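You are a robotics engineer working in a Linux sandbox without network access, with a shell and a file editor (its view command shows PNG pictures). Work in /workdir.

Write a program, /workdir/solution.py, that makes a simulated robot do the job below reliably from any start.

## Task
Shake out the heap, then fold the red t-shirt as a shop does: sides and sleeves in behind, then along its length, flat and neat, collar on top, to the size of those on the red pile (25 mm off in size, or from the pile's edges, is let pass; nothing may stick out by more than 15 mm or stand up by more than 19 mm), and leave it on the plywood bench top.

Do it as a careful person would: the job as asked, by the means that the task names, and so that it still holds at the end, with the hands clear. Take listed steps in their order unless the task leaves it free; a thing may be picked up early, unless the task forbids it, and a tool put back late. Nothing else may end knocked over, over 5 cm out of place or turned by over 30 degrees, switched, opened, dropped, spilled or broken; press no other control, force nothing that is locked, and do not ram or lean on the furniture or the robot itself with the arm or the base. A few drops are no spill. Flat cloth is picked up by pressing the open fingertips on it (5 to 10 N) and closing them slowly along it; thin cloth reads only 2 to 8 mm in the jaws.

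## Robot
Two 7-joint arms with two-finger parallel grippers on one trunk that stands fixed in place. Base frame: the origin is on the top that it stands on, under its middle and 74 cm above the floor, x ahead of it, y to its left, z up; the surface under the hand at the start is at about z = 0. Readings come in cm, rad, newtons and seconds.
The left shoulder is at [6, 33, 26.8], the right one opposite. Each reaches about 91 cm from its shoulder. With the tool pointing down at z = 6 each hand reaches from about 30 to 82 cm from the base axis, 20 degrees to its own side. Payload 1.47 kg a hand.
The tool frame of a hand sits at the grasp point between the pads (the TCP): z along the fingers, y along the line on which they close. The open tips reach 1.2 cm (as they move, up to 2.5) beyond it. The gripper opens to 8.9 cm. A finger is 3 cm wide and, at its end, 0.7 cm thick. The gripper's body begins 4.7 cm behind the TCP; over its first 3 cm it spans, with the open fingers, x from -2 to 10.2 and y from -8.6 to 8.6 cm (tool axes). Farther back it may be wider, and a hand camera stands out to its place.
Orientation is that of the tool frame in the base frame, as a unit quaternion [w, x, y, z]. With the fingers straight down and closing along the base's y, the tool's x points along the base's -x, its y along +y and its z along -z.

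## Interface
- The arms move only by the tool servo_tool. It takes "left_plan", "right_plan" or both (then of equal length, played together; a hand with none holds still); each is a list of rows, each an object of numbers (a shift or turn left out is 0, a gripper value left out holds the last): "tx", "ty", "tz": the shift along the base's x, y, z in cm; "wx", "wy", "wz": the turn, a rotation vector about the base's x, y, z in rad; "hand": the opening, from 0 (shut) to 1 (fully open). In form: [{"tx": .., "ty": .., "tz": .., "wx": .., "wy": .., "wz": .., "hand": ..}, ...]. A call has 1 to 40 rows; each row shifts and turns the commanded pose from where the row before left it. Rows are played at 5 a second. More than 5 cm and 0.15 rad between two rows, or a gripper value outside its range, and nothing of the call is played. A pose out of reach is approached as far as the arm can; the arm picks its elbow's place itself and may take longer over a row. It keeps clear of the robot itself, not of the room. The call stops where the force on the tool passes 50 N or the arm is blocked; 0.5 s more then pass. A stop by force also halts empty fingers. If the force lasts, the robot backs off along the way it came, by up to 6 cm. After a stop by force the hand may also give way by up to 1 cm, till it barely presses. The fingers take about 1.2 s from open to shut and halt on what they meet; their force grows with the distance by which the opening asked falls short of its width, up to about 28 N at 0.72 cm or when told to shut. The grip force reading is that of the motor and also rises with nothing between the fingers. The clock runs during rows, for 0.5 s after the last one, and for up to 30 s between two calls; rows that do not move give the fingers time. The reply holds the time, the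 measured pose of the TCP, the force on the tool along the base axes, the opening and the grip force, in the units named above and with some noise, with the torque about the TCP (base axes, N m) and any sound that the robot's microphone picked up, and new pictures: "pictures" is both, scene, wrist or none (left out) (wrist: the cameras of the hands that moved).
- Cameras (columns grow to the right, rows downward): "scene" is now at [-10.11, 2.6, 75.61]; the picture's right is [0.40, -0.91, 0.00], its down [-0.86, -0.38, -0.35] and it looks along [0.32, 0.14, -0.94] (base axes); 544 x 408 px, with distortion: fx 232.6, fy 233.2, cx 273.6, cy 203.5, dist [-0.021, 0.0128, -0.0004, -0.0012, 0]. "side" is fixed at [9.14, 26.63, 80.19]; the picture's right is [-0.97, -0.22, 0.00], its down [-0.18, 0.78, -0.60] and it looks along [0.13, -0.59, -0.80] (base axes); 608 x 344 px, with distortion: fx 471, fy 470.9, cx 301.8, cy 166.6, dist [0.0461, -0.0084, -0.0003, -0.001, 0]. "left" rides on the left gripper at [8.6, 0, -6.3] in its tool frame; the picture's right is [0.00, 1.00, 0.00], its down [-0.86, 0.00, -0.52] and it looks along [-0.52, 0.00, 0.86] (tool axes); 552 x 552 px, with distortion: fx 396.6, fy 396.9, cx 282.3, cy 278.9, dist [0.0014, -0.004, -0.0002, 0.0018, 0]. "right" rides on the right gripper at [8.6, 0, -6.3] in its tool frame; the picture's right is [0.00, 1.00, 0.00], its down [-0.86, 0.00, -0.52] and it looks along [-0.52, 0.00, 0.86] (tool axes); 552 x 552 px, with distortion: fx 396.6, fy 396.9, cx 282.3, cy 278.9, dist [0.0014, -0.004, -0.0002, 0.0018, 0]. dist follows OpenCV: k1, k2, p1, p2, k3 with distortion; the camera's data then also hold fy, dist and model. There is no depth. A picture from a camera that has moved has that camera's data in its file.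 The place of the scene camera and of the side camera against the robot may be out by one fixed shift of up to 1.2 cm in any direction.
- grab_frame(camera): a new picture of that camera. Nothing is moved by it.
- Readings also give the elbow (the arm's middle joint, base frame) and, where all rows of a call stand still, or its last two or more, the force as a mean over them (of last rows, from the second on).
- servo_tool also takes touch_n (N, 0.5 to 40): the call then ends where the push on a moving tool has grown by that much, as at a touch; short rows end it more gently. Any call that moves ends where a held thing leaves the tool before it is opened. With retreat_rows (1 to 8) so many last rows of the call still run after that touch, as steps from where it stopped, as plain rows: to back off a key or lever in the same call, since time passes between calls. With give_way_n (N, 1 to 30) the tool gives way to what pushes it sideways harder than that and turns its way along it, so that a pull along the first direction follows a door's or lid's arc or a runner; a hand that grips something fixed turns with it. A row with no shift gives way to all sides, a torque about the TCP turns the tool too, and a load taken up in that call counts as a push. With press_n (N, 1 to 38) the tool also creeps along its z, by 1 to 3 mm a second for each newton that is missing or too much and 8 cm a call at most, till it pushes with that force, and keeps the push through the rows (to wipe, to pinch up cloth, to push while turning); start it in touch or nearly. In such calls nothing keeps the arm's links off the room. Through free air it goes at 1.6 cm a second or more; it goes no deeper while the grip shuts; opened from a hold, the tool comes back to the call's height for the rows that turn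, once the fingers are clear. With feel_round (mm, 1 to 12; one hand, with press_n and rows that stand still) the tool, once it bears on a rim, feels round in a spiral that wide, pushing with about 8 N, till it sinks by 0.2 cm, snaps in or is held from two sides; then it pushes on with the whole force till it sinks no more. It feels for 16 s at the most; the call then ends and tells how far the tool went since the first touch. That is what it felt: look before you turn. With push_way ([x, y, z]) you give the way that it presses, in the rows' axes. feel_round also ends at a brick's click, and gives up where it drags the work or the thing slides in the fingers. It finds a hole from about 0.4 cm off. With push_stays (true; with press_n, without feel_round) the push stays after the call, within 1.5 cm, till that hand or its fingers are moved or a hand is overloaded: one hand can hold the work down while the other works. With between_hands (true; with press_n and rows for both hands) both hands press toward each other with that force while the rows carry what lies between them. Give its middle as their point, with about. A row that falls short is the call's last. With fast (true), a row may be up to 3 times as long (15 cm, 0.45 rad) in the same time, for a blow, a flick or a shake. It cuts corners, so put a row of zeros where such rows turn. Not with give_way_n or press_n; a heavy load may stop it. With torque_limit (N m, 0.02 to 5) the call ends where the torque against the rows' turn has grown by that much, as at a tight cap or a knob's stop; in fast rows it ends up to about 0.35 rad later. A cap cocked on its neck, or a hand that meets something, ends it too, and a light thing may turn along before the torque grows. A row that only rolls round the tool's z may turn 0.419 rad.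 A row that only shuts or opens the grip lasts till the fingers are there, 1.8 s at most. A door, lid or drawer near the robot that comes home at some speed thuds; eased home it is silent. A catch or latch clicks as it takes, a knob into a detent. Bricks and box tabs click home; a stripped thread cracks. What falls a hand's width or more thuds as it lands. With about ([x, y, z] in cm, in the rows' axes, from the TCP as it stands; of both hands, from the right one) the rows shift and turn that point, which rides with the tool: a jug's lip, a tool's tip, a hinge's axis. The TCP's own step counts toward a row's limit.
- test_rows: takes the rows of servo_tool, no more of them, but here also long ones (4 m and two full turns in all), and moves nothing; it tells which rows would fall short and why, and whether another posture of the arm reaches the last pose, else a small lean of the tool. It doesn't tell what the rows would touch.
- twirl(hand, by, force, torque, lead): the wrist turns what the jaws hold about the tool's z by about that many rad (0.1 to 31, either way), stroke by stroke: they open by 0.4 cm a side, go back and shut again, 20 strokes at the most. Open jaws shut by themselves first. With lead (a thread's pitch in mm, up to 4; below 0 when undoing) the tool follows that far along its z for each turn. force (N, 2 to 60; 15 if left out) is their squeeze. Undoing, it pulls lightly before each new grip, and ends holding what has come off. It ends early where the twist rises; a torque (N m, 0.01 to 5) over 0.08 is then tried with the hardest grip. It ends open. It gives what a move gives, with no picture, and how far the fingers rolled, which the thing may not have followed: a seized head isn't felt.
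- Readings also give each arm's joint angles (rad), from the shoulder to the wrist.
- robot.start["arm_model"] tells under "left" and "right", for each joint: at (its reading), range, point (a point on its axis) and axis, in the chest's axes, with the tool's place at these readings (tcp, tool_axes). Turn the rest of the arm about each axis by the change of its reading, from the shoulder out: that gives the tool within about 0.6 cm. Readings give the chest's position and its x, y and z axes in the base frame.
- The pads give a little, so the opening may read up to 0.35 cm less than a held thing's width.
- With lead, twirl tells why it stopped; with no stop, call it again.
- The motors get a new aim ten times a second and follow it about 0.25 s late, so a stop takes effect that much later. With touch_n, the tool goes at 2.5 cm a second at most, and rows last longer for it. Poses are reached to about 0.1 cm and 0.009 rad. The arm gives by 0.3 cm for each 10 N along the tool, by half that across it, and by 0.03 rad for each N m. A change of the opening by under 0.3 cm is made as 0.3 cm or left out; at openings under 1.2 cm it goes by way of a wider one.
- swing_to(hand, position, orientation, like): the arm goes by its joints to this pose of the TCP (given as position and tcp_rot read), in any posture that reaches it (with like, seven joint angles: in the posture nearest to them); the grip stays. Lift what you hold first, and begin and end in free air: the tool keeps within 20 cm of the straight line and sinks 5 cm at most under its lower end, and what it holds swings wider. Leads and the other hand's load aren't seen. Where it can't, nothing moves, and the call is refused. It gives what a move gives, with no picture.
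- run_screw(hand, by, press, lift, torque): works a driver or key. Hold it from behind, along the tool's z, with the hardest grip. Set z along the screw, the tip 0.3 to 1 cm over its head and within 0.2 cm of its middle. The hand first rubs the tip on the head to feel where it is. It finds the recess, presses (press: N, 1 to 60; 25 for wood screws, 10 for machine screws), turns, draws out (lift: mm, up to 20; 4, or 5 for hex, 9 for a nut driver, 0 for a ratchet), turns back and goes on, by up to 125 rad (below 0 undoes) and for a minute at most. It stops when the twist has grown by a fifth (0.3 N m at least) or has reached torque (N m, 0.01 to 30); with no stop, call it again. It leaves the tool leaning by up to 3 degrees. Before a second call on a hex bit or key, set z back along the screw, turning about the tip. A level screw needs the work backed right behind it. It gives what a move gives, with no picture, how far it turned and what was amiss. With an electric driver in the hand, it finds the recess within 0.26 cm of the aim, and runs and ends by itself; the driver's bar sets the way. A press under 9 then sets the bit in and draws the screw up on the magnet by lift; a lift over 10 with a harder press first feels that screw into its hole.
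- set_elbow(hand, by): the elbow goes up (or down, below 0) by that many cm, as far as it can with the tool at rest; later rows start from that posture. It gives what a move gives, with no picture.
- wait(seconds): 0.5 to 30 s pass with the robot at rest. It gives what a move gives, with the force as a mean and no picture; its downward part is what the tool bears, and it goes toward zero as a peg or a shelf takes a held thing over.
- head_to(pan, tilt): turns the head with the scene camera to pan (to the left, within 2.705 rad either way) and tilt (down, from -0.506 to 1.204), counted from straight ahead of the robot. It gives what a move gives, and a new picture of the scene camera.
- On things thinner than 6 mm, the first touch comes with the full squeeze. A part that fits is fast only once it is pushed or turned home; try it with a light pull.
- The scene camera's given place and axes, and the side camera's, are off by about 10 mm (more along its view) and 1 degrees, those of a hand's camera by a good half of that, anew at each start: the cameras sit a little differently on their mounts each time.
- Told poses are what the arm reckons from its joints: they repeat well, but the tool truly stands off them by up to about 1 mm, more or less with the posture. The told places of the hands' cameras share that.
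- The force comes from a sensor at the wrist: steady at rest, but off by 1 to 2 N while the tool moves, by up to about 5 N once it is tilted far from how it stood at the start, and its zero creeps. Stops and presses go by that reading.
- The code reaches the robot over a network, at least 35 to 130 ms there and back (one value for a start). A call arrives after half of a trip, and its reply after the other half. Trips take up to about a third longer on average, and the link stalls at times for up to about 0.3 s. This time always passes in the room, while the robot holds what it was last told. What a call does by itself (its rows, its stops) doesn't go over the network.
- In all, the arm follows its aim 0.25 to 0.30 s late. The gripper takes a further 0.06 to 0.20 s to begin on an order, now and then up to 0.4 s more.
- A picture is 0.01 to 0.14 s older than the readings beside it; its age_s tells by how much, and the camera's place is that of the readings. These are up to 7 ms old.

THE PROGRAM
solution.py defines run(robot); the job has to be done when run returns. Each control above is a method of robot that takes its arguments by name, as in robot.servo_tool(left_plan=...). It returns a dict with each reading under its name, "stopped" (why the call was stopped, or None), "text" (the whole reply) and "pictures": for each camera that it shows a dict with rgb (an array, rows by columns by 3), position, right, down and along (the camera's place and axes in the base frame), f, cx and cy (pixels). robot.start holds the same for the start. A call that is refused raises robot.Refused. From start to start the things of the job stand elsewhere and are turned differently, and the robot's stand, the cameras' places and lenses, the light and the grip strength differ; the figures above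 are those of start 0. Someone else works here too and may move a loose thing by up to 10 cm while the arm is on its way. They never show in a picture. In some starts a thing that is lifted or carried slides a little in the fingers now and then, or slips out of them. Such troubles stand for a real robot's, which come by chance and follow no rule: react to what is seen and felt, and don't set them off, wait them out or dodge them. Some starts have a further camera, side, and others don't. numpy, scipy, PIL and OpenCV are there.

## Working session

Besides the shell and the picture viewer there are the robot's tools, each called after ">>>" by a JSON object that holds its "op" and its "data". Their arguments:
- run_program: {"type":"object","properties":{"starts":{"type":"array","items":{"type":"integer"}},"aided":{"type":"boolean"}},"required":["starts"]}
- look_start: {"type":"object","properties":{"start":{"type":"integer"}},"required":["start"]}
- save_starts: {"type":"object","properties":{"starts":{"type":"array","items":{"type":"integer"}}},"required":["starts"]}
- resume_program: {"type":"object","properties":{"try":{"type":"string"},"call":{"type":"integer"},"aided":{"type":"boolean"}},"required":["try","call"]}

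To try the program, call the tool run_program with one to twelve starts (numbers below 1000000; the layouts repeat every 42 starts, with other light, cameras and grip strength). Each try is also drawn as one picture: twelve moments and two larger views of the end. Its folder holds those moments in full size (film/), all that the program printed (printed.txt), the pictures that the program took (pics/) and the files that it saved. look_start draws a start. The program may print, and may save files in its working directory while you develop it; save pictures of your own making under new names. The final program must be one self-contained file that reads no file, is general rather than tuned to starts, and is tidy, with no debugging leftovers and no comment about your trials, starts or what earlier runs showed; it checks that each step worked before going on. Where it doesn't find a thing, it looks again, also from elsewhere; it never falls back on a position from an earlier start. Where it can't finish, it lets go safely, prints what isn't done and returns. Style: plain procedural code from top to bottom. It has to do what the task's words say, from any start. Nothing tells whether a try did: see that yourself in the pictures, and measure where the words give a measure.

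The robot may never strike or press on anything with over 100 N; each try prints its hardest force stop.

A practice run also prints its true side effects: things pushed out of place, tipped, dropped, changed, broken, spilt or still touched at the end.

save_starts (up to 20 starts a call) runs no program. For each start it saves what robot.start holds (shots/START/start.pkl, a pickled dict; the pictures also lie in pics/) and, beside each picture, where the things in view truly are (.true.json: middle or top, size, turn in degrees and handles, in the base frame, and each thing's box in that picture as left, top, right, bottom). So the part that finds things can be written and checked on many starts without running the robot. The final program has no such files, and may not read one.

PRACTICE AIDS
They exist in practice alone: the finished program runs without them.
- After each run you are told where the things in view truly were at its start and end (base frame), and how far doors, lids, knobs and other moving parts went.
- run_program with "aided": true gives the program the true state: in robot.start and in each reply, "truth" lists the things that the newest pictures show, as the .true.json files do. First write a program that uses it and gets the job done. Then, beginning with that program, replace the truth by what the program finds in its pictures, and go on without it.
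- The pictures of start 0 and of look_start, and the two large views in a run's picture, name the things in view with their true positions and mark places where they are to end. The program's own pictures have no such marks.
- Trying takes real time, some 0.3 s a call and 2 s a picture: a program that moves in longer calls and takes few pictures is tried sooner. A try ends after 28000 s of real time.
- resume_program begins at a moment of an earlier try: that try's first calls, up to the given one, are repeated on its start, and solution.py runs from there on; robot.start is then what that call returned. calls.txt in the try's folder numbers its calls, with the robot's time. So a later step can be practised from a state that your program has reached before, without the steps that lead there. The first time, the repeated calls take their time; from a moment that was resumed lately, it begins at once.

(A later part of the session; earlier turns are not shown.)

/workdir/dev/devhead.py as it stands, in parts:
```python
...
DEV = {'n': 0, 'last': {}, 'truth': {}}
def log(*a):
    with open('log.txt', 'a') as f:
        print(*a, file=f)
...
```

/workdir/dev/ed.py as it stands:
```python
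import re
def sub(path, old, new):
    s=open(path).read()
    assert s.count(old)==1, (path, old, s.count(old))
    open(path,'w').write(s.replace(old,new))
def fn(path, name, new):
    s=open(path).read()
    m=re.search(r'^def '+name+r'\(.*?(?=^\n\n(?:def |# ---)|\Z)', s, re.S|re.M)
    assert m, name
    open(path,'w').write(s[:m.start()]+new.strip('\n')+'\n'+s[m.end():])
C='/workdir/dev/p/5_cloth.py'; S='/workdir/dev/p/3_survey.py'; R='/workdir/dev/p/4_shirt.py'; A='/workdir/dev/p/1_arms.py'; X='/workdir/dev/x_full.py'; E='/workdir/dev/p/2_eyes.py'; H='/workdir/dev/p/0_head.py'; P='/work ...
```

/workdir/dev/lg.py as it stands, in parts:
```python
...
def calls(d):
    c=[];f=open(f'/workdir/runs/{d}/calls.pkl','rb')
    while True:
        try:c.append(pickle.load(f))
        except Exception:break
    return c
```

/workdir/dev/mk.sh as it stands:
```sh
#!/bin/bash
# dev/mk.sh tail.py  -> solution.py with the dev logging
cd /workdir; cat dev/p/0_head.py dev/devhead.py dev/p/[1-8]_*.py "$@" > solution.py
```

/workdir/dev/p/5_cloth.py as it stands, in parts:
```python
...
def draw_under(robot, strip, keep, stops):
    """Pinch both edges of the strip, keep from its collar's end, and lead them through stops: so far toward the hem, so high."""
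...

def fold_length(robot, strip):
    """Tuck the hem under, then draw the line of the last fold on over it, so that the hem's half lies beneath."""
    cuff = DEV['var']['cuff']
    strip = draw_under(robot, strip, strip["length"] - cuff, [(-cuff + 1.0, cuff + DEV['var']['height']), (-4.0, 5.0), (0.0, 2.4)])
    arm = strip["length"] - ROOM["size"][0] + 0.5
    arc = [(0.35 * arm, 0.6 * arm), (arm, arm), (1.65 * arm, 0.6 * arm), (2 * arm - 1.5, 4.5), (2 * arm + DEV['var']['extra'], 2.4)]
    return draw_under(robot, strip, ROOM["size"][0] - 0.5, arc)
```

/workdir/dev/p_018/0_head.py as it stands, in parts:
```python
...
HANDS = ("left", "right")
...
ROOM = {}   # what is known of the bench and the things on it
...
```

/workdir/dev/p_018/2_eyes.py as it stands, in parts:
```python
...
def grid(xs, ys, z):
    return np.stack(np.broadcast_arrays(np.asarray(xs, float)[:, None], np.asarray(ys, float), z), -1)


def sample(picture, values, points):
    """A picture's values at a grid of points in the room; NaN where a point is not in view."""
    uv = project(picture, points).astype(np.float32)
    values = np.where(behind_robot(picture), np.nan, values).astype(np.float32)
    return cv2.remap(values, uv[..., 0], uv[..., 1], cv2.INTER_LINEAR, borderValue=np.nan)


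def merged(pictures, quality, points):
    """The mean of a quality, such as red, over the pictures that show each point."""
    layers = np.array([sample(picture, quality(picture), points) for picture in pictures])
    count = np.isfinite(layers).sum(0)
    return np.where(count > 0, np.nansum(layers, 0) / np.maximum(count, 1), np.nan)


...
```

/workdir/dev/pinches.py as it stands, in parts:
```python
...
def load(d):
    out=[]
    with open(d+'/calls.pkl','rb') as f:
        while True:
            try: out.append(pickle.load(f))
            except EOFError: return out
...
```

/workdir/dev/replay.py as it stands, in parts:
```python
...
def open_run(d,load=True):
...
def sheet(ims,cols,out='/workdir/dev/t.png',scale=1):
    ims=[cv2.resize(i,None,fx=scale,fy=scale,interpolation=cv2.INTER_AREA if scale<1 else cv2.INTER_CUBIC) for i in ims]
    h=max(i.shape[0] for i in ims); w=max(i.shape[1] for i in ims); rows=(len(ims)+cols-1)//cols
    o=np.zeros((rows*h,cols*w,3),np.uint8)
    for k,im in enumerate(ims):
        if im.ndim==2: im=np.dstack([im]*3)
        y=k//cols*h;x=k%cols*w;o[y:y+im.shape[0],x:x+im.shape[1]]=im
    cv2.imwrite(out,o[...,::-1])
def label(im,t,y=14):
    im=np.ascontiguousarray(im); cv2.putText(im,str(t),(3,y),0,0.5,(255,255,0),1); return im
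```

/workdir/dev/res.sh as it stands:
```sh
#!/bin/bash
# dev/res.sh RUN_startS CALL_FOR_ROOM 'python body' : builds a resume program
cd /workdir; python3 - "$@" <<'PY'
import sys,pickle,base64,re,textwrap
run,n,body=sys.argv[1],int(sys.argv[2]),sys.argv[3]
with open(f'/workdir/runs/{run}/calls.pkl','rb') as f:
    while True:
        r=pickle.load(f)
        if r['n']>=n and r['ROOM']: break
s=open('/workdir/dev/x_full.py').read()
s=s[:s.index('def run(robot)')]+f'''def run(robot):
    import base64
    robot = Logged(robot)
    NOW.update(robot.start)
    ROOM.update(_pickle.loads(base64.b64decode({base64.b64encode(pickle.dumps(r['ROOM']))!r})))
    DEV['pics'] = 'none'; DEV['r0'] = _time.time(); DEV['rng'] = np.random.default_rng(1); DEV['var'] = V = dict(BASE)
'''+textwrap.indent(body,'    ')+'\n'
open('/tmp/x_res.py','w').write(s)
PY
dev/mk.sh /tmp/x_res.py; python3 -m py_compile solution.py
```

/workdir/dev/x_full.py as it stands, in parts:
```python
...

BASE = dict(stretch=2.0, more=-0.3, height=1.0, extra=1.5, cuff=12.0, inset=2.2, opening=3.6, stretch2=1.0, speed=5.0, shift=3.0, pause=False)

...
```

View /workdir/dev/t.png

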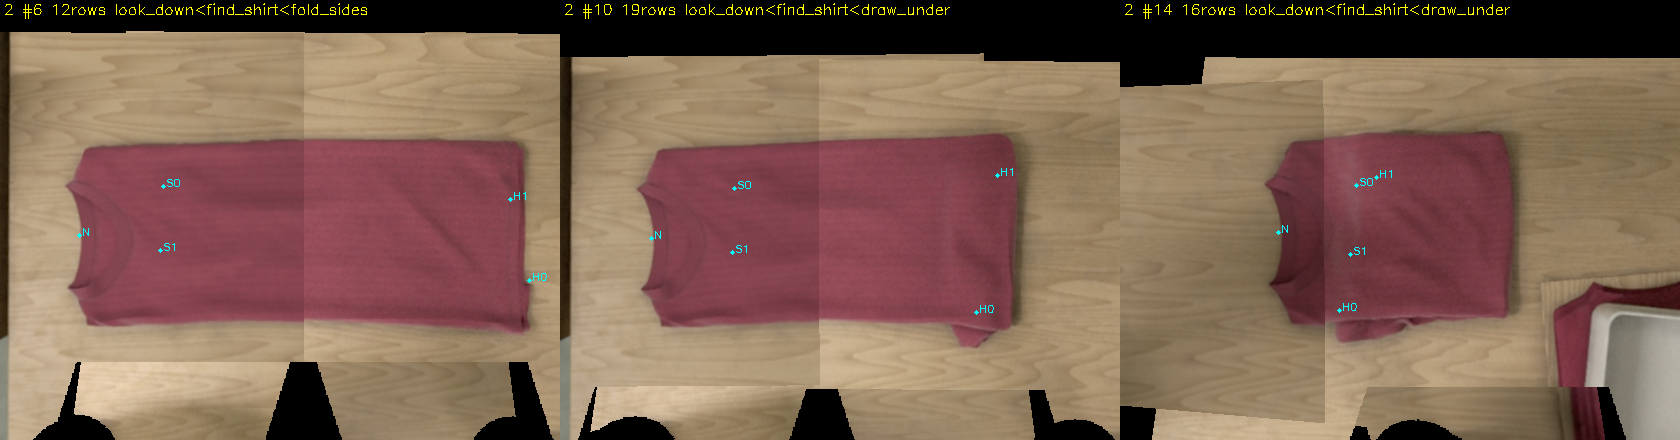

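```bash
cd /workdir; export OPENBLAS_NUM_THREADS=1; for s in 0 2 13; do echo == $s; grep -E "stretch'|measured|length fold|fold_length|fold_sides|  T" runs/017_start$s/log.txt | tail -22 | cut -c1-220; done; ls runs/017_start13/pics | tail -12
```

```text
== 0
#74 [ 3580 cpu 13.3] 260.7 10rows carry<fold_sides<fold_shirt   
    T [[33.6, -29.6, 0.2], [54.4, -27.1, 0.2], [39.1, 25.4, 0.4], [45.4, 23.1, 1.3]] neck [41.1, 31.6, 0.2] open 0.45 top 4.3 box [[30.0, 30.7, 1.3], [30.0, -30.6, 1.1], [56.2, -29.1, 0.4], [52.5, 36.2, 0.9]] 
#75 [ 3598 cpu 13.4] 263.8 12rows look_down<find_shirt<fold_sides   
    T [[33.7, -29.4, 0.2], [54.4, -27.1, 0.2], [39.2, 25.4, 0.6], [45.5, 23.0, 1.3]] neck [41.1, 31.8, 0.2] open 0.45 top 4.2 box [[29.0, 29.9, 2.5], [28.7, -29.7, 1.0], [56.2, -29.1, 0.3], [52.6, 36.2, 0.8]] 
  measured [67.5 24.5  4.7] turn 92.8 spreads [[-1.7, -1.1, 3.8, 4.4], [-2.9, -0.3, 0.3, 0.4], [-16.5, -2.5, 3.1, 4.7], [-1.6, -0.8, 0.2, 0.4]]
  length fold left [43.7 +1.6j 42.6+24.5j] 53.9 26.0
#76 [ 3607 cpu 13.5] 266.9 11rows pinch<fold_length<fold_shirt   
#77 [ 3667 cpu 13.5] 273.2 4rows pinch<fold_length<fold_shirt   
#78 [ 3703 cpu 13.8] 277.1 11rows carry<fold_length<fold_shirt   
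    T [[36.9, 10.6, 0.5], [56.8, 11.6, 0.1], [40.0, 25.7, 0.3], [46.5, 26.3, 2.1]] neck [41.8, 32.7, 0.2] open 0.21 top 27.3 box  
#79 [ 3746 cpu 13.9] 282.3 18rows carry<fold_length<fold_shirt   
    T [[37.7, -6.8, 0.2], [55.3, -5.6, 0.2], [43.3, -0.4, 0.2], [48.9, -2.2, 1.8]] neck [43.7, 8.5, 0.2] open 0.28 top 5.9 box [[31.0, 2.2, 1.6], [35.9, -30.2, 1.7], [57.1, -28.5, 3.3], [49.7, 10.5, 0.3]] 
#80 [ 3762 cpu 14.0] 286.9 15rows look_down<find_shirt<fold_length   
    T [[37.7, -6.8, 0.2], [55.3, -5.6, 0.2], [43.3, -0.4, 0.2], [48.9, -2.1, 1.8]] neck [43.7, 8.5, 0.2] open 0.29 top 6.0 box [[31.0, 2.3, 1.5], [36.2, -30.1, 0.8], [57.2, -28.4, 2.2], [49.7, 10.5, 0.3]] 
  measured [39.2 26.7  3.3] turn 99.9 spreads [[-2.1, -1.4, 0.5, 0.9], [-0.3, -0.2, 0.8, 1.1], [-2.0, -1.5, 0.6, 0.9], [-4.5, -3.0, 3.0, 3.3]]
    T [[37.7, -6.8, 0.2], [55.3, -5.6, 0.2], [43.3, -0.4, 0.2], [48.9, -2.1, 1.8]] neck [43.7, 8.5, 0.2] open 0.29 top 6.0 box [[31.0, 2.3, 1.5], [36.2, -30.1, 0.8], [57.2, -28.4, 2.2], [49.7, 10.5, 0.3]] 
    T [[37.7, -6.8, 0.2], [55.3, -5.6, 0.2], [43.3, -0.4, 0.2], [48.9, -2.1, 1.8]] neck [43.7, 8.5, 0.2] open 0.29 top 6.0 box [[31.0, 2.3, 1.5], [36.2, -30.1, 0.8], [57.2, -28.4, 2.2], [49.7, 10.5, 0.3]] 
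    T [[37.7, -6.8, 0.2], [55.3, -5.6, 0.2], [43.3, -0.4, 0.2], [48.9, -2.1, 1.8]] neck [43.7, 8.5, 0.2] open 0.29 top 6.0 box [[31.0, 2.3, 1.5], [36.2, -30.1, 0.8], [57.2, -28.4, 2.2], [49.7, 10.5, 0.3]] 
    T [[37.7, -6.8, 0.2], [55.3, -5.6, 0.2], [43.3, -0.4, 0.2], [48.9, -2.1, 1.8]] neck [43.7, 8.5, 0.2] open 0.29 top 6.0 box [[31.0, 2.3, 1.5], [36.2, -30.1, 0.8], [57.2, -28.4, 2.2], [49.7, 10.5, 0.3]] 
    T [[37.7, -6.8, 0.2], [55.3, -5.6, 0.2], [43.3, -0.4, 0.2], [48.9, -2.1, 1.8]] neck [43.7, 8.5, 0.2] open 0.29 top 6.0 box [[31.0, 2.3, 1.5], [36.2, -30.1, 0.8], [57.2, -28.4, 2.2], [49.7, 10.5, 0.3]] 
    T [[37.7, -6.8, 0.2], [55.3, -5.6, 0.2], [43.3, -0.4, 0.2], [48.9, -2.1, 1.8]] neck [43.7, 8.5, 0.2] open 0.29 top 6.0 box [[31.0, 2.3, 1.5], [36.2, -30.1, 0.8], [57.2, -28.4, 2.2], [49.7, 10.5, 0.3]] 
    T [[37.7, -6.8, 0.2], [55.3, -5.6, 0.2], [43.3, -0.4, 0.2], [48.9, -2.1, 1.8]] neck [43.7, 8.5, 0.2] open 0.29 top 6.0 box [[31.0, 2.3, 1.5], [36.2, -30.1, 0.8], [57.2, -28.4, 2.2], [49.7, 10.5, 0.3]] 
== 2
#59 [ 2786 cpu 9.6] 186.0 10rows carry<fold_sides<fold_shirt   
    T [[35.7, -35.6, 0.3], [45.1, -31.7, 0.1], [35.3, 20.6, 0.1], [50.1, 19.5, 0.5]] neck [41.1, 32.4, 0.2] open 0.51 top 3.1 box [[31.2, 32.4, 0.3], [29.9, -35.5, 0.8], [55.7, -32.7, 0.2], [54.3, 32.5, 0.8]] 
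#60 [ 2824 cpu 9.7] 189.2 12rows look_down<find_shirt<fold_sides   
    T [[35.8, -35.3, 0.3], [45.1, -31.7, 0.1], [35.3, 20.6, 0.1], [50.1, 19.5, 0.5]] neck [41.1, 32.3, 0.2] open 0.51 top 2.3 box [[28.6, 30.7, 1.2], [28.5, -35.0, 0.9], [55.7, -32.7, 0.2], [54.3, 32.5, 0.8]] 
  measured [67.9 26.2  1.2] turn 90.0 spreads [[-1.6, -0.6, 1.1, 1.4], [-0.3, -0.3, 0.7, 1.0], [-0.5, -0.5, 0.5, 1.2], [-0.7, -0.3, 0.5, 0.5]]
  length fold left [42.1-2.1j 42.1+9.9j] 57.3 15.0
#61 [ 2836 cpu 9.7] 192.1 11rows pinch<fold_length<fold_shirt   
#62 [ 2956 cpu 9.8] 198.4 4rows pinch<fold_length<fold_shirt   
#63 [ 3007 cpu 10.0] 201.0 5rows carry<fold_length<fold_shirt   
    T [[36.0, -15.2, 0.3], [45.9, -13.3, 0.1], [35.2, 19.6, 0.1], [50.1, 18.7, 0.5]] neck [41.0, 31.4, 0.2] open 0.36 top 15.9 box  
#64 [ 3104 cpu 10.2] 206.4 19rows carry<fold_length<fold_shirt   
    T [[37.1, -34.6, 0.2], [45.4, -32.0, 0.1], [35.5, -25.0, 1.1], [51.4, -26.6, 2.8]] neck [42.8, -14.2, 0.2] open 0.27 top 4.6 box [[30.2, -15.8, 1.1], [31.1, -48.2, 1.7], [56.5, -46.8, 1.7], [56.0, -14.2, 1.0]] 
#65 [ 3133 cpu 10.3] 211.4 17rows look_down<find_shirt<fold_length   
    T [[37.1, -34.6, 0.2], [45.4, -32.0, 0.1], [35.5, -24.9, 1.1], [51.4, -26.4, 2.8]] neck [42.8, -14.2, 0.2] open 0.28 top 4.6 box [[30.1, -15.9, 1.1], [31.1, -48.4, 1.6], [55.8, -47.8, 2.4], [56.0, -14.3, 1.1]] 
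  measured [37.1 26.4  1.6] turn 90.8 spreads [[-1.3, -0.5, 1.1, 1.5], [-0.3, -0.2, 0.3, 0.4], [-0.2, -0.2, 1.4, 1.6], [-0.4, -0.2, 0.2, 0.5]]
    T [[37.1, -34.6, 0.2], [45.4, -32.0, 0.1], [35.5, -24.9, 1.1], [51.4, -26.4, 2.8]] neck [42.8, -14.2, 0.2] open 0.28 top 4.6 box [[30.1, -15.9, 1.1], [31.1, -48.4, 1.6], [55.8, -47.8, 2.4], [56.0, -14.3, 1.1]] 
    T [[37.1, -34.6, 0.2], [45.4, -32.0, 0.1], [35.5, -24.9, 1.1], [51.4, -26.4, 2.8]] neck [42.8, -14.2, 0.2] open 0.28 top 4.6 box [[30.1, -15.9, 1.1], [31.1, -48.4, 1.6], [55.8, -47.8, 2.4], [56.0, -14.3, 1.1]] 
    T [[37.1, -34.6, 0.2], [45.4, -32.0, 0.1], [35.5, -24.9, 1.1], [51.4, -26.4, 2.8]] neck [42.8, -14.2, 0.2] open 0.28 top 4.6 box [[30.1, -15.9, 1.1], [31.1, -48.4, 1.6], [55.8, -47.8, 2.4], [56.0, -14.3, 1.1]] 
    T [[37.1, -34.6, 0.2], [45.4, -32.0, 0.1], [35.5, -24.9, 1.1], [51.4, -26.4, 2.8]] neck [42.8, -14.2, 0.2] open 0.28 top 4.6 box [[30.1, -15.9, 1.1], [31.1, -48.4, 1.6], [55.8, -47.8, 2.4], [56.0, -14.3, 1.1]] 
    T [[37.1, -34.6, 0.2], [45.4, -32.0, 0.1], [35.5, -24.9, 1.1], [51.4, -26.4, 2.8]] neck [42.8, -14.2, 0.2] open 0.28 top 4.6 box [[30.1, -15.9, 1.1], [31.1, -48.4, 1.6], [55.8, -47.8, 2.4], [56.0, -14.3, 1.1]] 
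    T [[37.1, -34.6, 0.2], [45.4, -32.0, 0.1], [35.5, -24.9, 1.1], [51.4, -26.4, 2.8]] neck [42.8, -14.2, 0.2] open 0.28 top 4.6 box [[30.1, -15.9, 1.1], [31.1, -48.4, 1.6], [55.8, -47.8, 2.4], [56.0, -14.3, 1.1]] 
    T [[37.1, -34.6, 0.2], [45.4, -32.0, 0.1], [35.5, -24.9, 1.1], [51.4, -26.4, 2.8]] neck [42.8, -14.2, 0.2] open 0.28 top 4.6 box [[30.1, -15.9, 1.1], [31.1, -48.4, 1.6], [55.8, -47.8, 2.4], [56.0, -14.3, 1.1]] 
== 13
#68 [ 2973 cpu 10.6] 222.7 10rows carry<fold_sides<fold_shirt   
    T [[39.8, -27.8, 0.5], [42.5, -25.0, 0.2], [38.8, 19.2, 0.1], [48.5, 20.6, 1.8]] neck [40.8, 33.8, 0.2] open 0.49 top 4.1 box [[31.1, 33.1, 0.3], [30.0, -31.7, 1.4], [53.4, -30.3, 0.4], [53.3, 32.0, 1.5]] 
#69 [ 3003 cpu 10.7] 225.8 12rows look_down<find_shirt<fold_sides   
    T [[40.0, -27.7, 0.4], [42.5, -25.0, 0.2], [38.8, 19.2, 0.1], [48.6, 20.6, 1.8]] neck [41.0, 33.9, 0.2] open 0.5 top 4.0 box [[28.5, 31.0, 1.8], [29.8, -31.2, 1.3], [53.4, -30.3, 0.3], [53.3, 32.0, 1.5]] 
  measured [67.2 26.8  1.4] turn 89.2 spreads [[-2.2, -1.3, 0.8, 1.3], [-1.3, -0.9, 0.3, 0.5], [-0.4, -0.2, 1.1, 1.4], [-2.7, -2.4, 1.1, 1.4]]
  length fold left [42.8 -2.1j 43.1+14.9j] 50.7 20.0
#70 [ 3015 cpu 10.8] 228.3 9rows pinch<fold_length<fold_shirt   
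#71 [ 3110 cpu 10.9] 234.6 4rows pinch<fold_length<fold_shirt   
#72 [ 3149 cpu 11.2] 237.0 7rows carry<fold_length<fold_shirt   
    T [[41.6, -0.3, 0.4], [44.9, 0.9, 0.2], [39.2, 17.7, 0.1], [49.1, 20.3, 1.6]] neck [41.5, 33.1, 0.2] open 0.29 top 20.9 box  
#73 [ 3215 cpu 11.3] 240.9 16rows carry<fold_length<fold_shirt   
    T [[40.8, -17.7, 0.4], [44.6, -15.0, 0.2], [39.7, -13.5, 2.1], [48.5, -13.2, 3.2]] neck [42.3, -0.3, 0.2] open 0.28 top 4.7 box [[29.4, -4.3, 1.8], [29.5, -36.1, 2.0], [57.5, -35.9, 2.1], [54.5, -2.9, 0.4]] 
#74 [ 3235 cpu 11.4] 245.8 16rows look_down<find_shirt<fold_length   
    T [[40.8, -17.7, 0.4], [44.6, -15.0, 0.2], [39.7, -13.3, 2.1], [48.5, -13.1, 3.2]] neck [42.4, -0.3, 0.2] open 0.29 top 4.7 box [[29.4, -4.2, 1.6], [29.6, -36.7, 1.1], [57.7, -36.3, 2.8], [54.5, -2.9, 0.3]] 
  measured [37.9 29.   0.7] turn 93.3 spreads [[-3.1, -2.4, 0.3, 0.6], [-1.4, -0.8, 0.5, 0.7], [-1.3, -0.5, 0.3, 0.4], [-1.2, -0.6, 0.5, 0.6]]
    T [[40.8, -17.7, 0.4], [44.6, -15.0, 0.2], [39.7, -13.3, 2.1], [48.5, -13.1, 3.2]] neck [42.4, -0.3, 0.2] open 0.29 top 4.7 box [[29.4, -4.2, 1.6], [29.6, -36.7, 1.1], [57.7, -36.3, 2.8], [54.5, -2.9, 0.3]] 
    T [[40.8, -17.7, 0.4], [44.6, -15.0, 0.2], [39.7, -13.3, 2.1], [48.5, -13.1, 3.2]] neck [42.4, -0.3, 0.2] open 0.29 top 4.7 box [[29.4, -4.2, 1.6], [29.6, -36.7, 1.1], [57.7, -36.3, 2.8], [54.5, -2.9, 0.3]] 
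    T [[40.8, -17.7, 0.4], [44.6, -15.0, 0.2], [39.7, -13.3, 2.1], [48.5, -13.1, 3.2]] neck [42.4, -0.3, 0.2] open 0.29 top 4.7 box [[29.4, -4.2, 1.6], [29.6, -36.7, 1.1], [57.7, -36.3, 2.8], [54.5, -2.9, 0.3]] 
    T [[40.8, -17.7, 0.4], [44.6, -15.0, 0.2], [39.7, -13.3, 2.1], [48.5, -13.1, 3.2]] neck [42.4, -0.3, 0.2] open 0.29 top 4.7 box [[29.4, -4.2, 1.6], [29.6, -36.7, 1.1], [57.7, -36.3, 2.8], [54.5, -2.9, 0.3]] 
    T [[40.8, -17.7, 0.4], [44.6, -15.0, 0.2], [39.7, -13.3, 2.1], [48.5, -13.1, 3.2]] neck [42.4, -0.3, 0.2] open 0.29 top 4.7 box [[29.4, -4.2, 1.6], [29.6, -36.7, 1.1], [57.7, -36.3, 2.8], [54.5, -2.9, 0.3]] 
    T [[40.8, -17.7, 0.4], [44.6, -15.0, 0.2], [39.7, -13.3, 2.1], [48.5, -13.1, 3.2]] neck [42.4, -0.3, 0.2] open 0.29 top 4.7 box [[29.4, -4.2, 1.6], [29.6, -36.7, 1.1], [57.7, -36.3, 2.8], [54.5, -2.9, 0.3]] 
    T [[40.8, -17.7, 0.4], [44.6, -15.0, 0.2], [39.7, -13.3, 2.1], [48.5, -13.1, 3.2]] neck [42.4, -0.3, 0.2] open 0.29 top 4.7 box [[29.4, -4.2, 1.6], [29.6, -36.7, 1.1], [57.7, -36.3, 2.8], [54.5, -2.9, 0.3]] 
101_left.json
101_left.png
101_right.json
101_right.png
102_right.json
102_right.png
111_left.json
111_left.png
111_right.json
111_right.png
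112_left.json
112_left.png
```

```bash
cd /workdir; export OPENBLAS_NUM_THREADS=1; for s in 2 13; do grep -E "^#" runs/017_start$s/log.txt | tail -22 | cut -c1-120 | head -12; ls runs/017_start$s/pics | grep png | tail -22 | tr '\n' ' '; echo; done; cat dev/mont.py; cat dev/replay.py
```

```text
#61 [ 2836 cpu 9.7] 192.1 11rows pinch<fold_length<fold_shirt   
#62 [ 2956 cpu 9.8] 198.4 4rows pinch<fold_length<fold_shirt   
#63 [ 3007 cpu 10.0] 201.0 5rows carry<fold_length<fold_shirt   
#64 [ 3104 cpu 10.2] 206.4 19rows carry<fold_length<fold_shirt   
#65 [ 3133 cpu 10.3] 211.4 17rows look_down<find_shirt<fold_length   
#66 [ 3137 cpu 10.4] 213.9 5rows look_closely   
#67 [ 3140 cpu 10.4] 216.2 4rows look_closely   
#68 [ 3144 cpu 10.5] 218.3 6rows look_at   
#69 [ 3149 cpu 10.5] 220.8 4rows    
#70 [ 3154 cpu 10.6] 222.5 5rows look_closely<find_basket<move_basket   
#71 [ 3158 cpu 10.6] 224.8 4rows look_closely<find_basket<move_basket   
#72 [ 3161 cpu 11.1] 226.8 4rows carry_basket<move_basket   
078_right.png 078_scene.png 079_left.png 079_right.png 083_left.png 083_right.png 083_scene.png 084_left.png 084_right.png 084_scene.png 085_left.png 085_right.png 086_left.png 086_right.png 087_right.png 088_right.png 091_left.png 091_right.png 092_right.png 102_left.png 102_right.png 104_left.png 
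#69 [ 3003 cpu 10.7] 225.8 12rows look_down<find_shirt<fold_sides   
#70 [ 3015 cpu 10.8] 228.3 9rows pinch<fold_length<fold_shirt   
#71 [ 3110 cpu 10.9] 234.6 4rows pinch<fold_length<fold_shirt   
#72 [ 3149 cpu 11.2] 237.0 7rows carry<fold_length<fold_shirt   
#73 [ 3215 cpu 11.3] 240.9 16rows carry<fold_length<fold_shirt   
#74 [ 3235 cpu 11.4] 245.8 16rows look_down<find_shirt<fold_length   
#75 [ 3240 cpu 11.5] 248.3 5rows look_closely   
#76 [ 3243 cpu 11.5] 250.6 4rows look_closely   
#77 [ 3247 cpu 11.6] 252.6 6rows look_at   
#78 [ 3250 cpu 11.6] 254.8 4rows    
#79 [ 3255 cpu 11.7] 256.7 5rows look_closely<find_basket<move_basket   
#80 [ 3258 cpu 11.7] 259.0 4rows look_closely<find_basket<move_basket   
088_right.png 088_scene.png 089_left.png 089_right.png 093_left.png 093_right.png 093_scene.png 094_left.png 094_right.png 094_scene.png 095_left.png 095_right.png 096_left.png 096_right.png 097_right.png 098_right.png 101_left.png 101_right.png 102_right.png 111_left.png 111_right.png 112_left.png 
import sys, cv2, numpy as np
out=sys.argv[1]; cols=int(sys.argv[2]); scale=float(sys.argv[3]); fs=sys.argv[4:]
ims=[]
for f in fs:
    im=cv2.imread(f); im=cv2.resize(im,None,fx=scale,fy=scale,interpolation=cv2.INTER_AREA if scale<1 else cv2.INTER_CUBIC)
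    cv2.putText(im,f.split('/')[-1][:-4],(3,14),0,0.5,(0,255,255),1); ims.append(im)
h=max(i.shape[0] for i in ims); w=max(i.shape[1] for i in ims)
rows=(len(ims)+cols-1)//cols
o=np.zeros((rows*h,cols*w,3),np.uint8)
for k,im in enumerate(ims):
    y=k//cols*h;x=k%cols*w;o[y:y+im.shape[0],x:x+im.shape[1]]=im
cv2.imwrite(out,o)
"""load pictures of a run as the program sees them: calls = open_run('009_start1'); calls[n]['pictures'][cam]"""
import json,re,ast,cv2,numpy as np,pickle,os,glob,sys
os.makedirs('/tmp/mock',exist_ok=True); _src=open('/workdir/solution.py').read(); os.chdir('/tmp/mock')
exec(_src)
log=print
def open_run(d,load=True):
    d=d if d.startswith('/') else '/workdir/runs/'+d
    calls=[]
    with open(d+'/calls.pkl','rb') as f:
        while True:
            try: calls.append(pickle.load(f))
            except Exception: break
    files={c:sorted(glob.glob(d+f'/pics/*_{c}.png')) for c in ('left','right','scene','side')}
    cur={}
    for r in calls:
        cur=dict(cur,**{k:v for k,v in r.items() if k not in('pictures','ROOM')})
        r['T']=next((t for t in r.get('truth',[]) if t['name']=='red t-shirt'),None)
        for c,p in r['pictures'].items():
            f=files[c].pop(0) if files[c] else None
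            p.update(name=c,readings=cur,file=f,n=r['n'])
            if load and f: p['rgb']=cv2.imread(f)[...,::-1].copy()
    NOW.update(calls[0]); ROOM.clear(); ROOM.update([r['ROOM'] for r in calls if r['ROOM'] is not None][-1])
    return calls
def at_call(calls,n):
    for r in calls[:n+1]: NOW.update({k:v for k,v in r.items() if k not in('pictures','ROOM')})
def sheet(ims,cols,out='/workdir/dev/t.png',scale=1):
    ims=[cv2.resize(i,None,fx=scale,fy=scale,interpolation=cv2.INTER_AREA if scale<1 else cv2.INTER_CUBIC) for i in ims]
    h=max(i.shape[0] for i in ims); w=max(i.shape[1] for i in ims); rows=(len(ims)+cols-1)//cols
    o=np.zeros((rows*h,cols*w,3),np.uint8)
    for k,im in enumerate(ims):
        if im.ndim==2: im=np.dstack([im]*3)
        y=k//cols*h;x=k%cols*w;o[y:y+im.shape[0],x:x+im.shape[1]]=im
    cv2.imwrite(out,o[...,::-1])
def label(im,t,y=14):
    im=np.ascontiguousarray(im); cv2.putText(im,str(t),(3,y),0,0.5,(255,255,0),1); return im
```

```bash
cd /workdir; export OPENBLAS_NUM_THREADS=1; python3 dev/mont.py dev/t.png 3 1.1 runs/017_start2/pics/086_right.png runs/017_start2/pics/087_right.png runs/017_start2/pics/088_right.png runs/017_start13/pics/096_right.png runs/017_start13/pics/097_right.png runs/017_start13/pics/098_right.png; ls runs/017_start2/pics | grep png | head -30 | tr '\n' ' '
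```

```text
000_left.png 000_right.png 000_scene.png 000_side.png 004_left.png 004_right.png 005_left.png 005_right.png 006_left.png 006_right.png 008_left.png 008_right.png 009_left.png 009_right.png 010_right.png 013_left.png 013_right.png 014_left.png 016_left.png 016_right.png 017_left.png 028_left.png 028_right.png 030_right.png 031_scene.png 032_left.png 032_right.png 038_left.png 038_right.png 043_left.png 
```

View /workdir/dev/t.png

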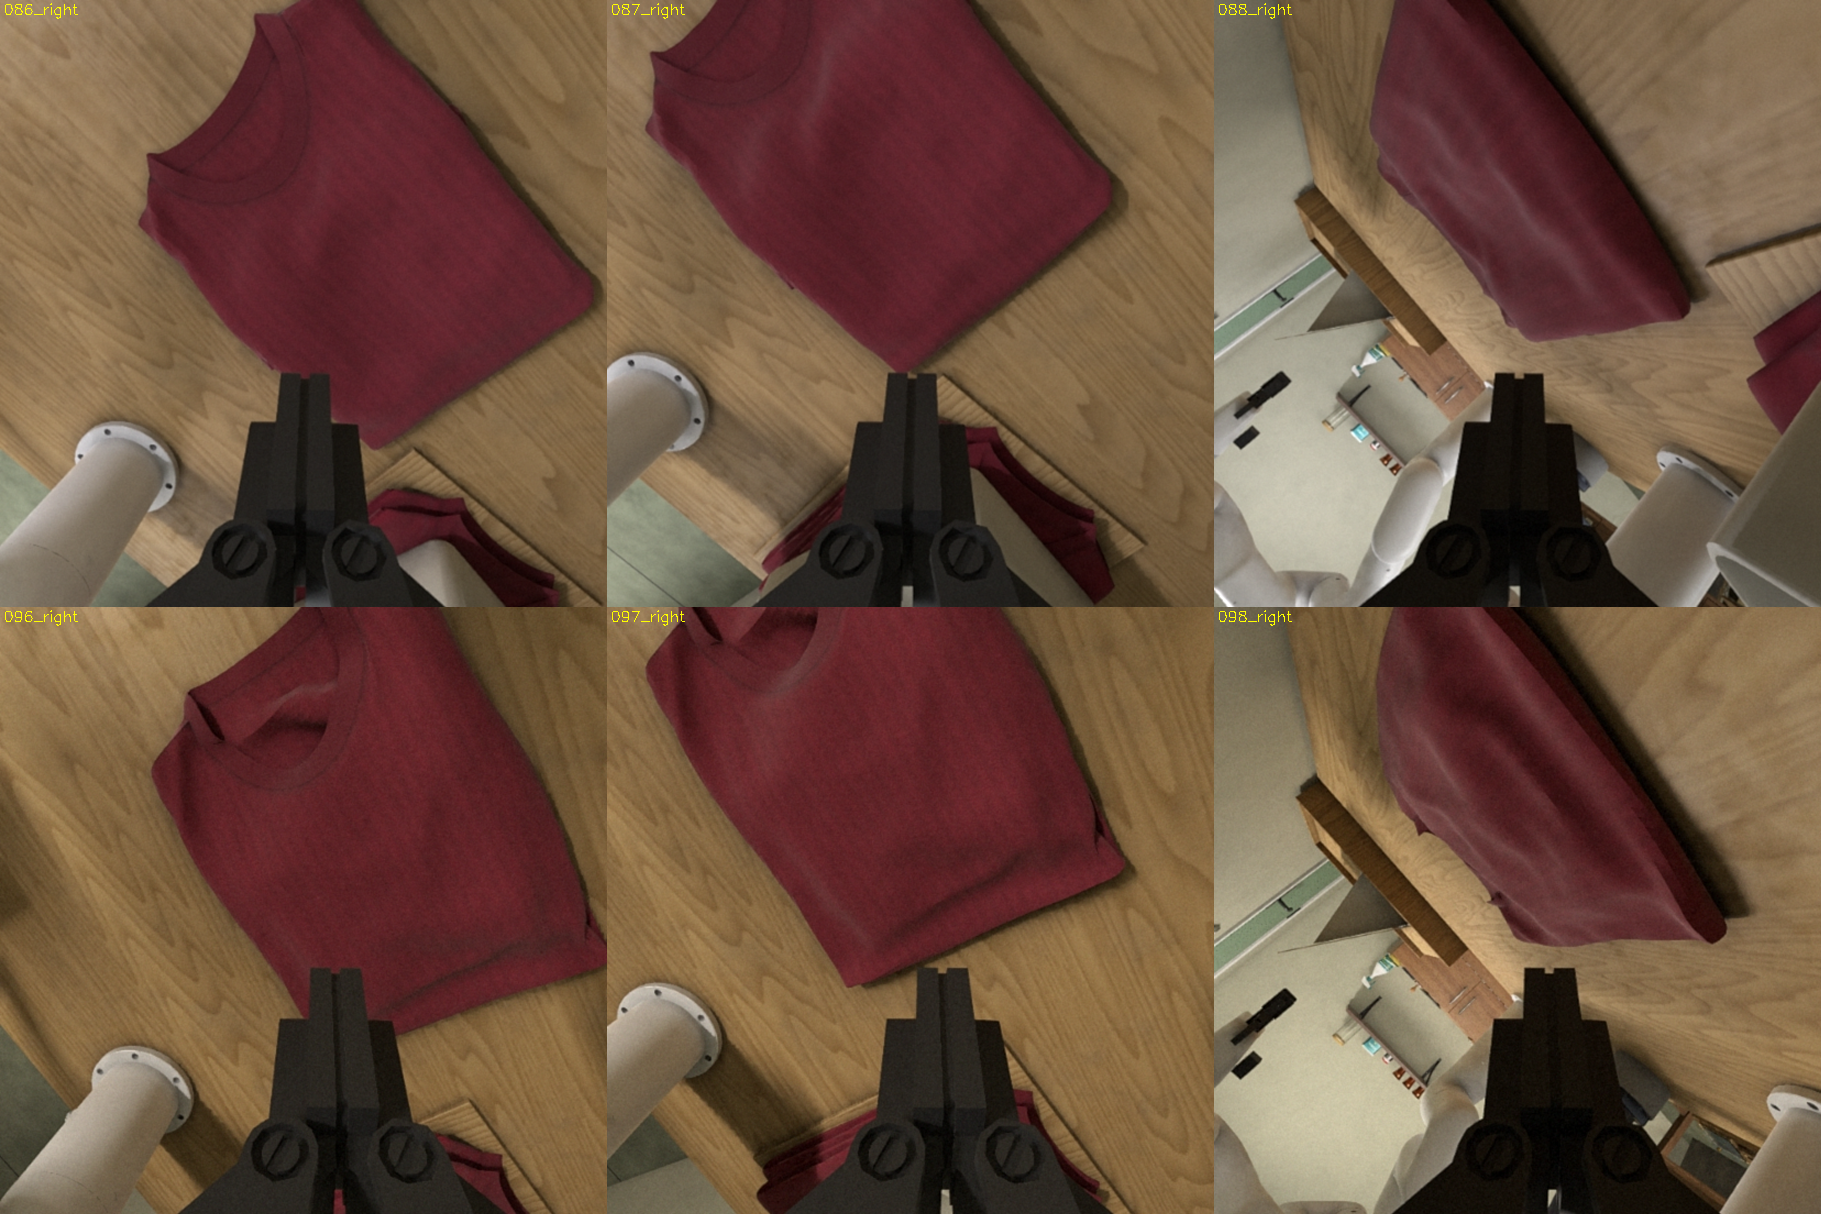

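```bash
cd /workdir; export OPENBLAS_NUM_THREADS=1; cat > /tmp/e.py <<'EOF'
exec(open('dev/ed.py').read())
fn(C,'fold_length','''def fold_length(robot, strip):
    """Lift the strip where it is to fold, and swing that fold on over the hem, so that the hem's half goes beneath."""
    keep = ROOM["size"][0] + DEV['var']['longer']
    hang = strip["length"] - keep - DEV['var']['opening'] / 2
    arc = [(0.0, 0.25), (0.0, 0.5), (0.04, 0.7), (0.12, 0.88), (0.3, 1.0), (0.55, 0.88), (0.78, 0.68), (0.98, 0.46), (1.15, 0.26), (1.3, 0.15)]
    stops = [(by * hang - DEV['var']['shift'] * min(1.0, k / 3), z * (hang + DEV['var']['height'])) for k, (by, z) in enumerate(arc)]
    return draw_under(robot, strip, keep, np.round(stops + [(stops[-1][0] + 3.0, 2.4)], 1).tolist())
''')
sub(X,"height=1.0, extra=1.5, cuff=12.0,","height=2.0, extra=1.5, longer=1.3,")
sub(X,"speed=5.0, shift=3.0","speed=12.0, shift=3.0")
EOF
python3 /tmp/e.py; dev/res.sh 017_start2 60 "fold_length(robot, fold_sides(robot, ROOM['cut']))"; cat > dev/rs.sh <<'EOF'
#!/bin/bash
cd /workdir; export OPENBLAS_NUM_THREADS=1; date; grep -E "${3:-^#|measured|  T|length fold|MISHAP}" runs/$1_start${2:-2}/log.txt | cut -c1-250; COLS=${COLS:-3} STEP=${STEP:-0.15} python3 dev/tops.py $1 "${2:-2}:@look_down"
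EOF
chmod +x dev/rs.sh
```

```text
(no output)
```

>>> {"op": "resume_program", "data": {"try": "017_start2", "call": 54, "aided": true}}

```text
start 2: the program ran to its end; ended at 208 s after 10 calls; force stops 0; side effects: shirt basket was pushed out of place; picture: runs/020_start2/film.png
truly, at the start (base frame, cm): plywood bench top top [34.0, -27.0, 0.0], turned -90.0 degrees; red t-shirt middle [19.4, -11.6, 4.6], its own corners (two of the hem, then the upper outer ends) [[29.2, -15.9, 0.2], [26.0, -14.0, 0.2], [29.0, -7.7, 3.0], [28.9, -9.0, 0.4]], the middle of its top edge [13.5, -9.5, 7.9], 12% lying open; washing basket middle [33.4, 15.3, 4.3], turned 176.0 degrees; folded red t-shirt middle [16.5, -68.6, 3.7], turned -83.0 degrees; folded red t-shirt middle [18.0, -67.3, 1.7], turned -86.0 degrees; shirt board middle [17.2, -68.1, 0.4], turned -84.0 degrees
truly, at the end (base frame, cm): plywood bench top top [34.0, -27.0, 0.0], turned -90.0 degrees; red t-shirt middle [42.7, -25.3, 1.1], its own corners (two of the hem, then the upper outer ends) [[29.6, -14.0, 1.0], [60.6, -15.9, 1.6], [46.8, -13.2, 0.1], [39.7, -15.0, 0.4]], the middle of its top edge [41.8, -6.4, 0.2], 36% lying open
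```

```bash
cd /workdir; dev/rs.sh 020
```

```text
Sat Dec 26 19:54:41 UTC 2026
#0 [    0 cpu 0.3] 168.2 start   
    T [[32.4, -39.0, 0.9], [54.5, -31.3, 1.7], [46.6, 21.4, 1.4], [23.1, 11.6, 0.1]] neck [51.6, 27.1, 0.2] open 0.69 top 4.9 box  
#1 [    9 cpu 0.4] 172.1 12rows pinch<lift_by_fold<fold_sides   
#2 [   29 cpu 0.4] 175.2 4rows pinch<lift_by_fold<fold_sides   
#3 [   69 cpu 0.9] 180.4 20rows carry<fold_sides   
#4 [   95 cpu 1.0] 183.9 10rows carry<fold_sides   
#5 [  122 cpu 1.0] 186.9 11rows carry<fold_sides   
#6 [  138 cpu 1.1] 190.1 12rows look_down<find_shirt<fold_sides   
    T [[33.9, -35.4, 0.2], [45.4, -32.5, 0.1], [38.1, 20.0, 0.1], [48.0, 19.5, 0.5]] neck [40.8, 32.0, 0.2] open 0.52 top 2.7 box [[27.8, 30.8, 1.6], [26.6, -35.2, 0.8], [54.1, -34.1, 0.5], [54.0, 30.8, 1.0]] 
  measured [67.7 27.2  1.4] turn 89.4 spreads [[-1.3, -0.4, 1.0, 1.5], [-0.2, -0.1, 0.8, 0.9], [-0.5, -0.4, 0.6, 1.4], [-1.1, -0.3, 0.4, 0.5]]
  length fold left (41.2-4.5j) [[0.0, 7.6], [-1.0, 15.2], [-0.9, 21.2], [0.4, 26.7], [5.5, 30.3], [12.6, 26.7], [19.1, 20.6], [24.8, 13.9], [29.6, 7.9], [33.8, 4.5], [36.8, 2.4]]
#7 [  147 cpu 1.3] 193.4 9rows pinch<draw_under<fold_length   
#8 [  192 cpu 1.3] 199.7 4rows pinch<draw_under<fold_length   
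#9 [  234 cpu 1.5] 202.9 11rows carry<draw_under<fold_length   
#10 [  252 cpu 1.6] 207.9 17rows look_down<find_shirt<draw_under   
    T [[29.6, -14.0, 1.0], [60.6, -15.9, 1.6], [46.8, -13.2, 0.1], [39.7, -15.0, 0.4]] neck [41.8, -6.4, 0.2] open 0.36 top 4.3 box [[23.1, -10.5, 0.8], [27.9, -40.9, 1.4], [56.9, -41.9, 0.3], [59.1, -7.9, 1.1]] 
  measured [38.  35.5  2.9] turn 93.9 spreads [[-11.1, -2.3, 1.5, 2.1], [-2.9, -1.8, 0.7, 0.8], [-2.1, -1.6, 1.1, 1.2], [-4.2, -3.3, 2.5, 2.9]]
```

View /workdir/dev/t.png

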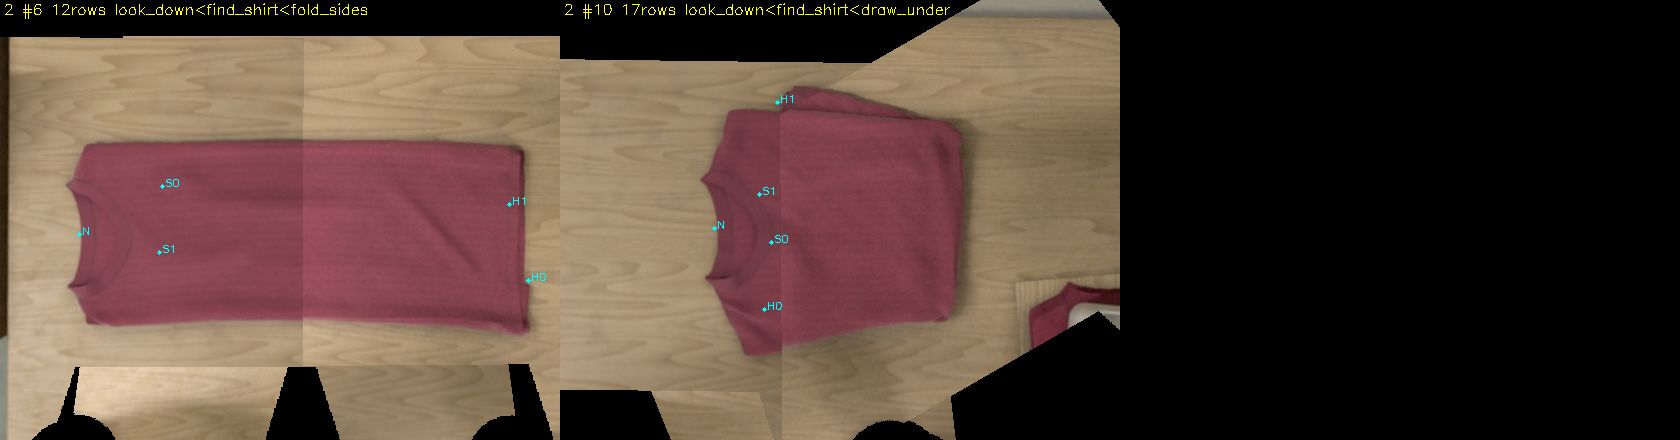

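```bash
cd /workdir; export OPENBLAS_NUM_THREADS=1; cat > dev/hmap.py <<'EOF'
"""python3 dev/hmap.py RUN_startS n1 n2 ... : height map by plane sweep of the pictures of these calls"""
import sys
exec(open('/workdir/dev/replay.py').read())
def hmap(pics,centre,step=0.08,half=24):
    xs,ys=centre[0]+np.arange(-half,half,step),centre[1]+np.arange(-half,half,step)
    hs=np.arange(-0.6,7,0.12); best=[]
    vals=[]
    for p in pics:
        g=np.log(p['rgb'].astype(np.float32)@np.float32([0.7,0.2,0.1])+4)
        vals.append(cv2.GaussianBlur(g,(0,0),0.7)-cv2.GaussianBlur(g,(0,0),3.5))
    for h in hs:
        P=grid(xs,ys,h); L=[sample(p,v,P) for p,v in zip(pics,vals)]
        tot=0;cnt=0
        for i in range(len(L)):
            for j in range(i):
                ok=np.isfinite(L[i]+L[j]); a=np.where(ok,np.clip(L[i],-.03,.03),0); b=np.where(ok,np.clip(L[j],-.03,.03),0)
                B=lambda z: cv2.GaussianBlur(z.astype(np.float32),(0,0),0.9/step)
                tot=tot+B(a*b)/np.sqrt(B(a*a)*B(b*b)+1e-12)*B(ok); cnt=cnt+B(ok)
        best.append(tot/np.maximum(cnt,0.3))
    best=np.array(best); H=hs[best.argmax(0)]; Q=best.max(0)
    m=merged(pics,red,grid(xs,ys,2.0))>0.5
    return H,Q,m
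if __name__=='__main__':
    ims=[]
    for spec in sys.argv[1:]:
        run,ns=spec.split(':'); calls=open_run(run); ns=[int(n) for n in ns.split(',')]
        pics=[p for n in ns for c,p in calls[n]['pictures'].items() if c in HANDS]
        T=[c['T'] for c in calls[:ns[-1]+1] if c['T']][-1]
        H,Q,m=hmap(pics,T['centre'])
        ok=m&(Q>0.25)
        print(run,'true top',T['top_z'],'centre',T['centre'],'cover',ok.sum()/m.sum(),'pct',np.percentile(H[ok],[5,25,50,75,90,98]).round(2).tolist(),'bench',np.median(H[~m&(Q>0.5)]))
        im=cv2.applyColorMap(np.clip(H/5*255,0,255).astype(np.uint8),cv2.COLORMAP_TURBO)[...,::-1].copy(); im[Q<0.25]=0
        ims.append(label(im[::-1,::-1],run))
    sheet(ims,3)
EOF
python3 dev/hmap.py 017_start2:66,67 017_start13:75,76; python3 - <<'EOF'
import json,glob
for f in sorted(glob.glob('/workdir/shots/*/pics/*scene.true.json'))[:6]:
    d=json.load(open(f)); d=d if isinstance(d,list) else d.get('things',d)
    print([t for t in d if 'folded' in t['name'] or 'board' in t['name']][:3])
EOF
```

```text
017_start2 true top 4.6 centre [43.3, -32.7, 1.5] cover 0.8485125592399864 pct [-0.6, 0.96, 2.52, 3.36, 3.96, 6.84] bench 0.84
017_start13 true top 4.7 centre [44.1, -20.2, 1.9] cover 0.8184614570447645 pct [0.72, 2.04, 3.36, 4.44, 4.92, 5.04] bench 0.0
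[]
[{'name': 'folded red t-shirt', 'centre': [21.9, -69.8, 3.7], 'size': [28.6, 37.2, 2.0], 'yaw': -84.0, 'tilt': 0, 'foot_top_z': [2.8, 4.7], 'box': [510, 305, 546, 345]}, {'name': 'folded red t-shirt', 'centre': [23.3, -68.7, 1.7], 'size': [28.6, 37.2, 2.0], 'yaw': -87.0, 'tilt': 0, 'foot_top_z': [0.4, 3.0], 'box': [501, 315, 517, 336]}, {'name': 'shirt board', 'centre': [22.5, -69.4, 0.4], 'size': [30.0, 37.0, 0.8], 'yaw': -85.0, 'tilt': 0, 'foot_top_z': [0.0, 0.8], 'box': [494, 318, 546, 346]}]
[{'name': 'folded red t-shirt', 'centre': [17.5, -68.8, 3.7], 'size': [28.6, 37.2, 2.0], 'yaw': -78.0, 'tilt': 0, 'foot_top_z': [2.8, 4.7], 'box': [488, 313, 552, 369]}, {'name': 'folded red t-shirt', 'centre': [18.8, -67.5, 1.7], 'size': [28.6, 37.2, 2.0], 'yaw': -81.0, 'tilt': 0, 'foot_top_z': [0.4, 3.0], 'box': [479, 314, 501, 352]}, {'name': 'shirt board', 'centre': [18.1, -68.3, 0.4], 'size': [30.0, 37.0, 0.8], 'yaw': -80.0, 'tilt': 0, 'foot_top_z': [0.0, 0.8], 'box': [472, 315, 507, 357]}]
[{'name': 'folded red t-shirt', 'centre': [32.1, 62.0, 3.7], 'size': [28.6, 37.2, 2.0], 'yaw': 89.0, 'tilt': 0, 'foot_top_z': [2.8, 4.7], 'box': [-3, 227, 71, 348]}, {'name': 'folded red t-shirt', 'centre': [30.4, 61.7, 1.7], 'size': [28.6, 37.2, 2.0], 'yaw': 87.0, 'tilt': 0, 'foot_top_z': [0.4, 3.0], 'box': [69, 230, 78, 283]}, {'name': 'shirt board', 'centre': [31.5, 61.6, 0.4], 'size': [30.0, 37.0, 0.8], 'yaw': 88.0, 'tilt': 0, 'foot_top_z': [0.0, 0.8], 'box': [70, 227, 84, 281]}]
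[]
[{'name': 'folded red t-shirt', 'centre': [23.4, -66.0, 3.7], 'size': [28.6, 37.2, 2.0], 'yaw': -82.0, 'tilt': 0, 'foot_top_z': [2.8, 4.7], 'box': [469, 190, 546, 311]}, {'name': 'folded red t-shirt', 'centre': [24.8, -64.5, 1.7], 'size': [28.6, 37.2, 2.0], 'yaw': -84.0, 'tilt': 0, 'foot_top_z': [0.4, 3.0], 'box': [466, 191, 485, 301]}, {'name': 'shirt board', 'centre': [24.0, -65.5, 0.4], 'size': [30.0, 37.0, 0.8], 'yaw': -83.0, 'tilt': 0, 'foot_top_z': [0.0, 0.8], 'box': [443, 187, 546, 311]}]
```

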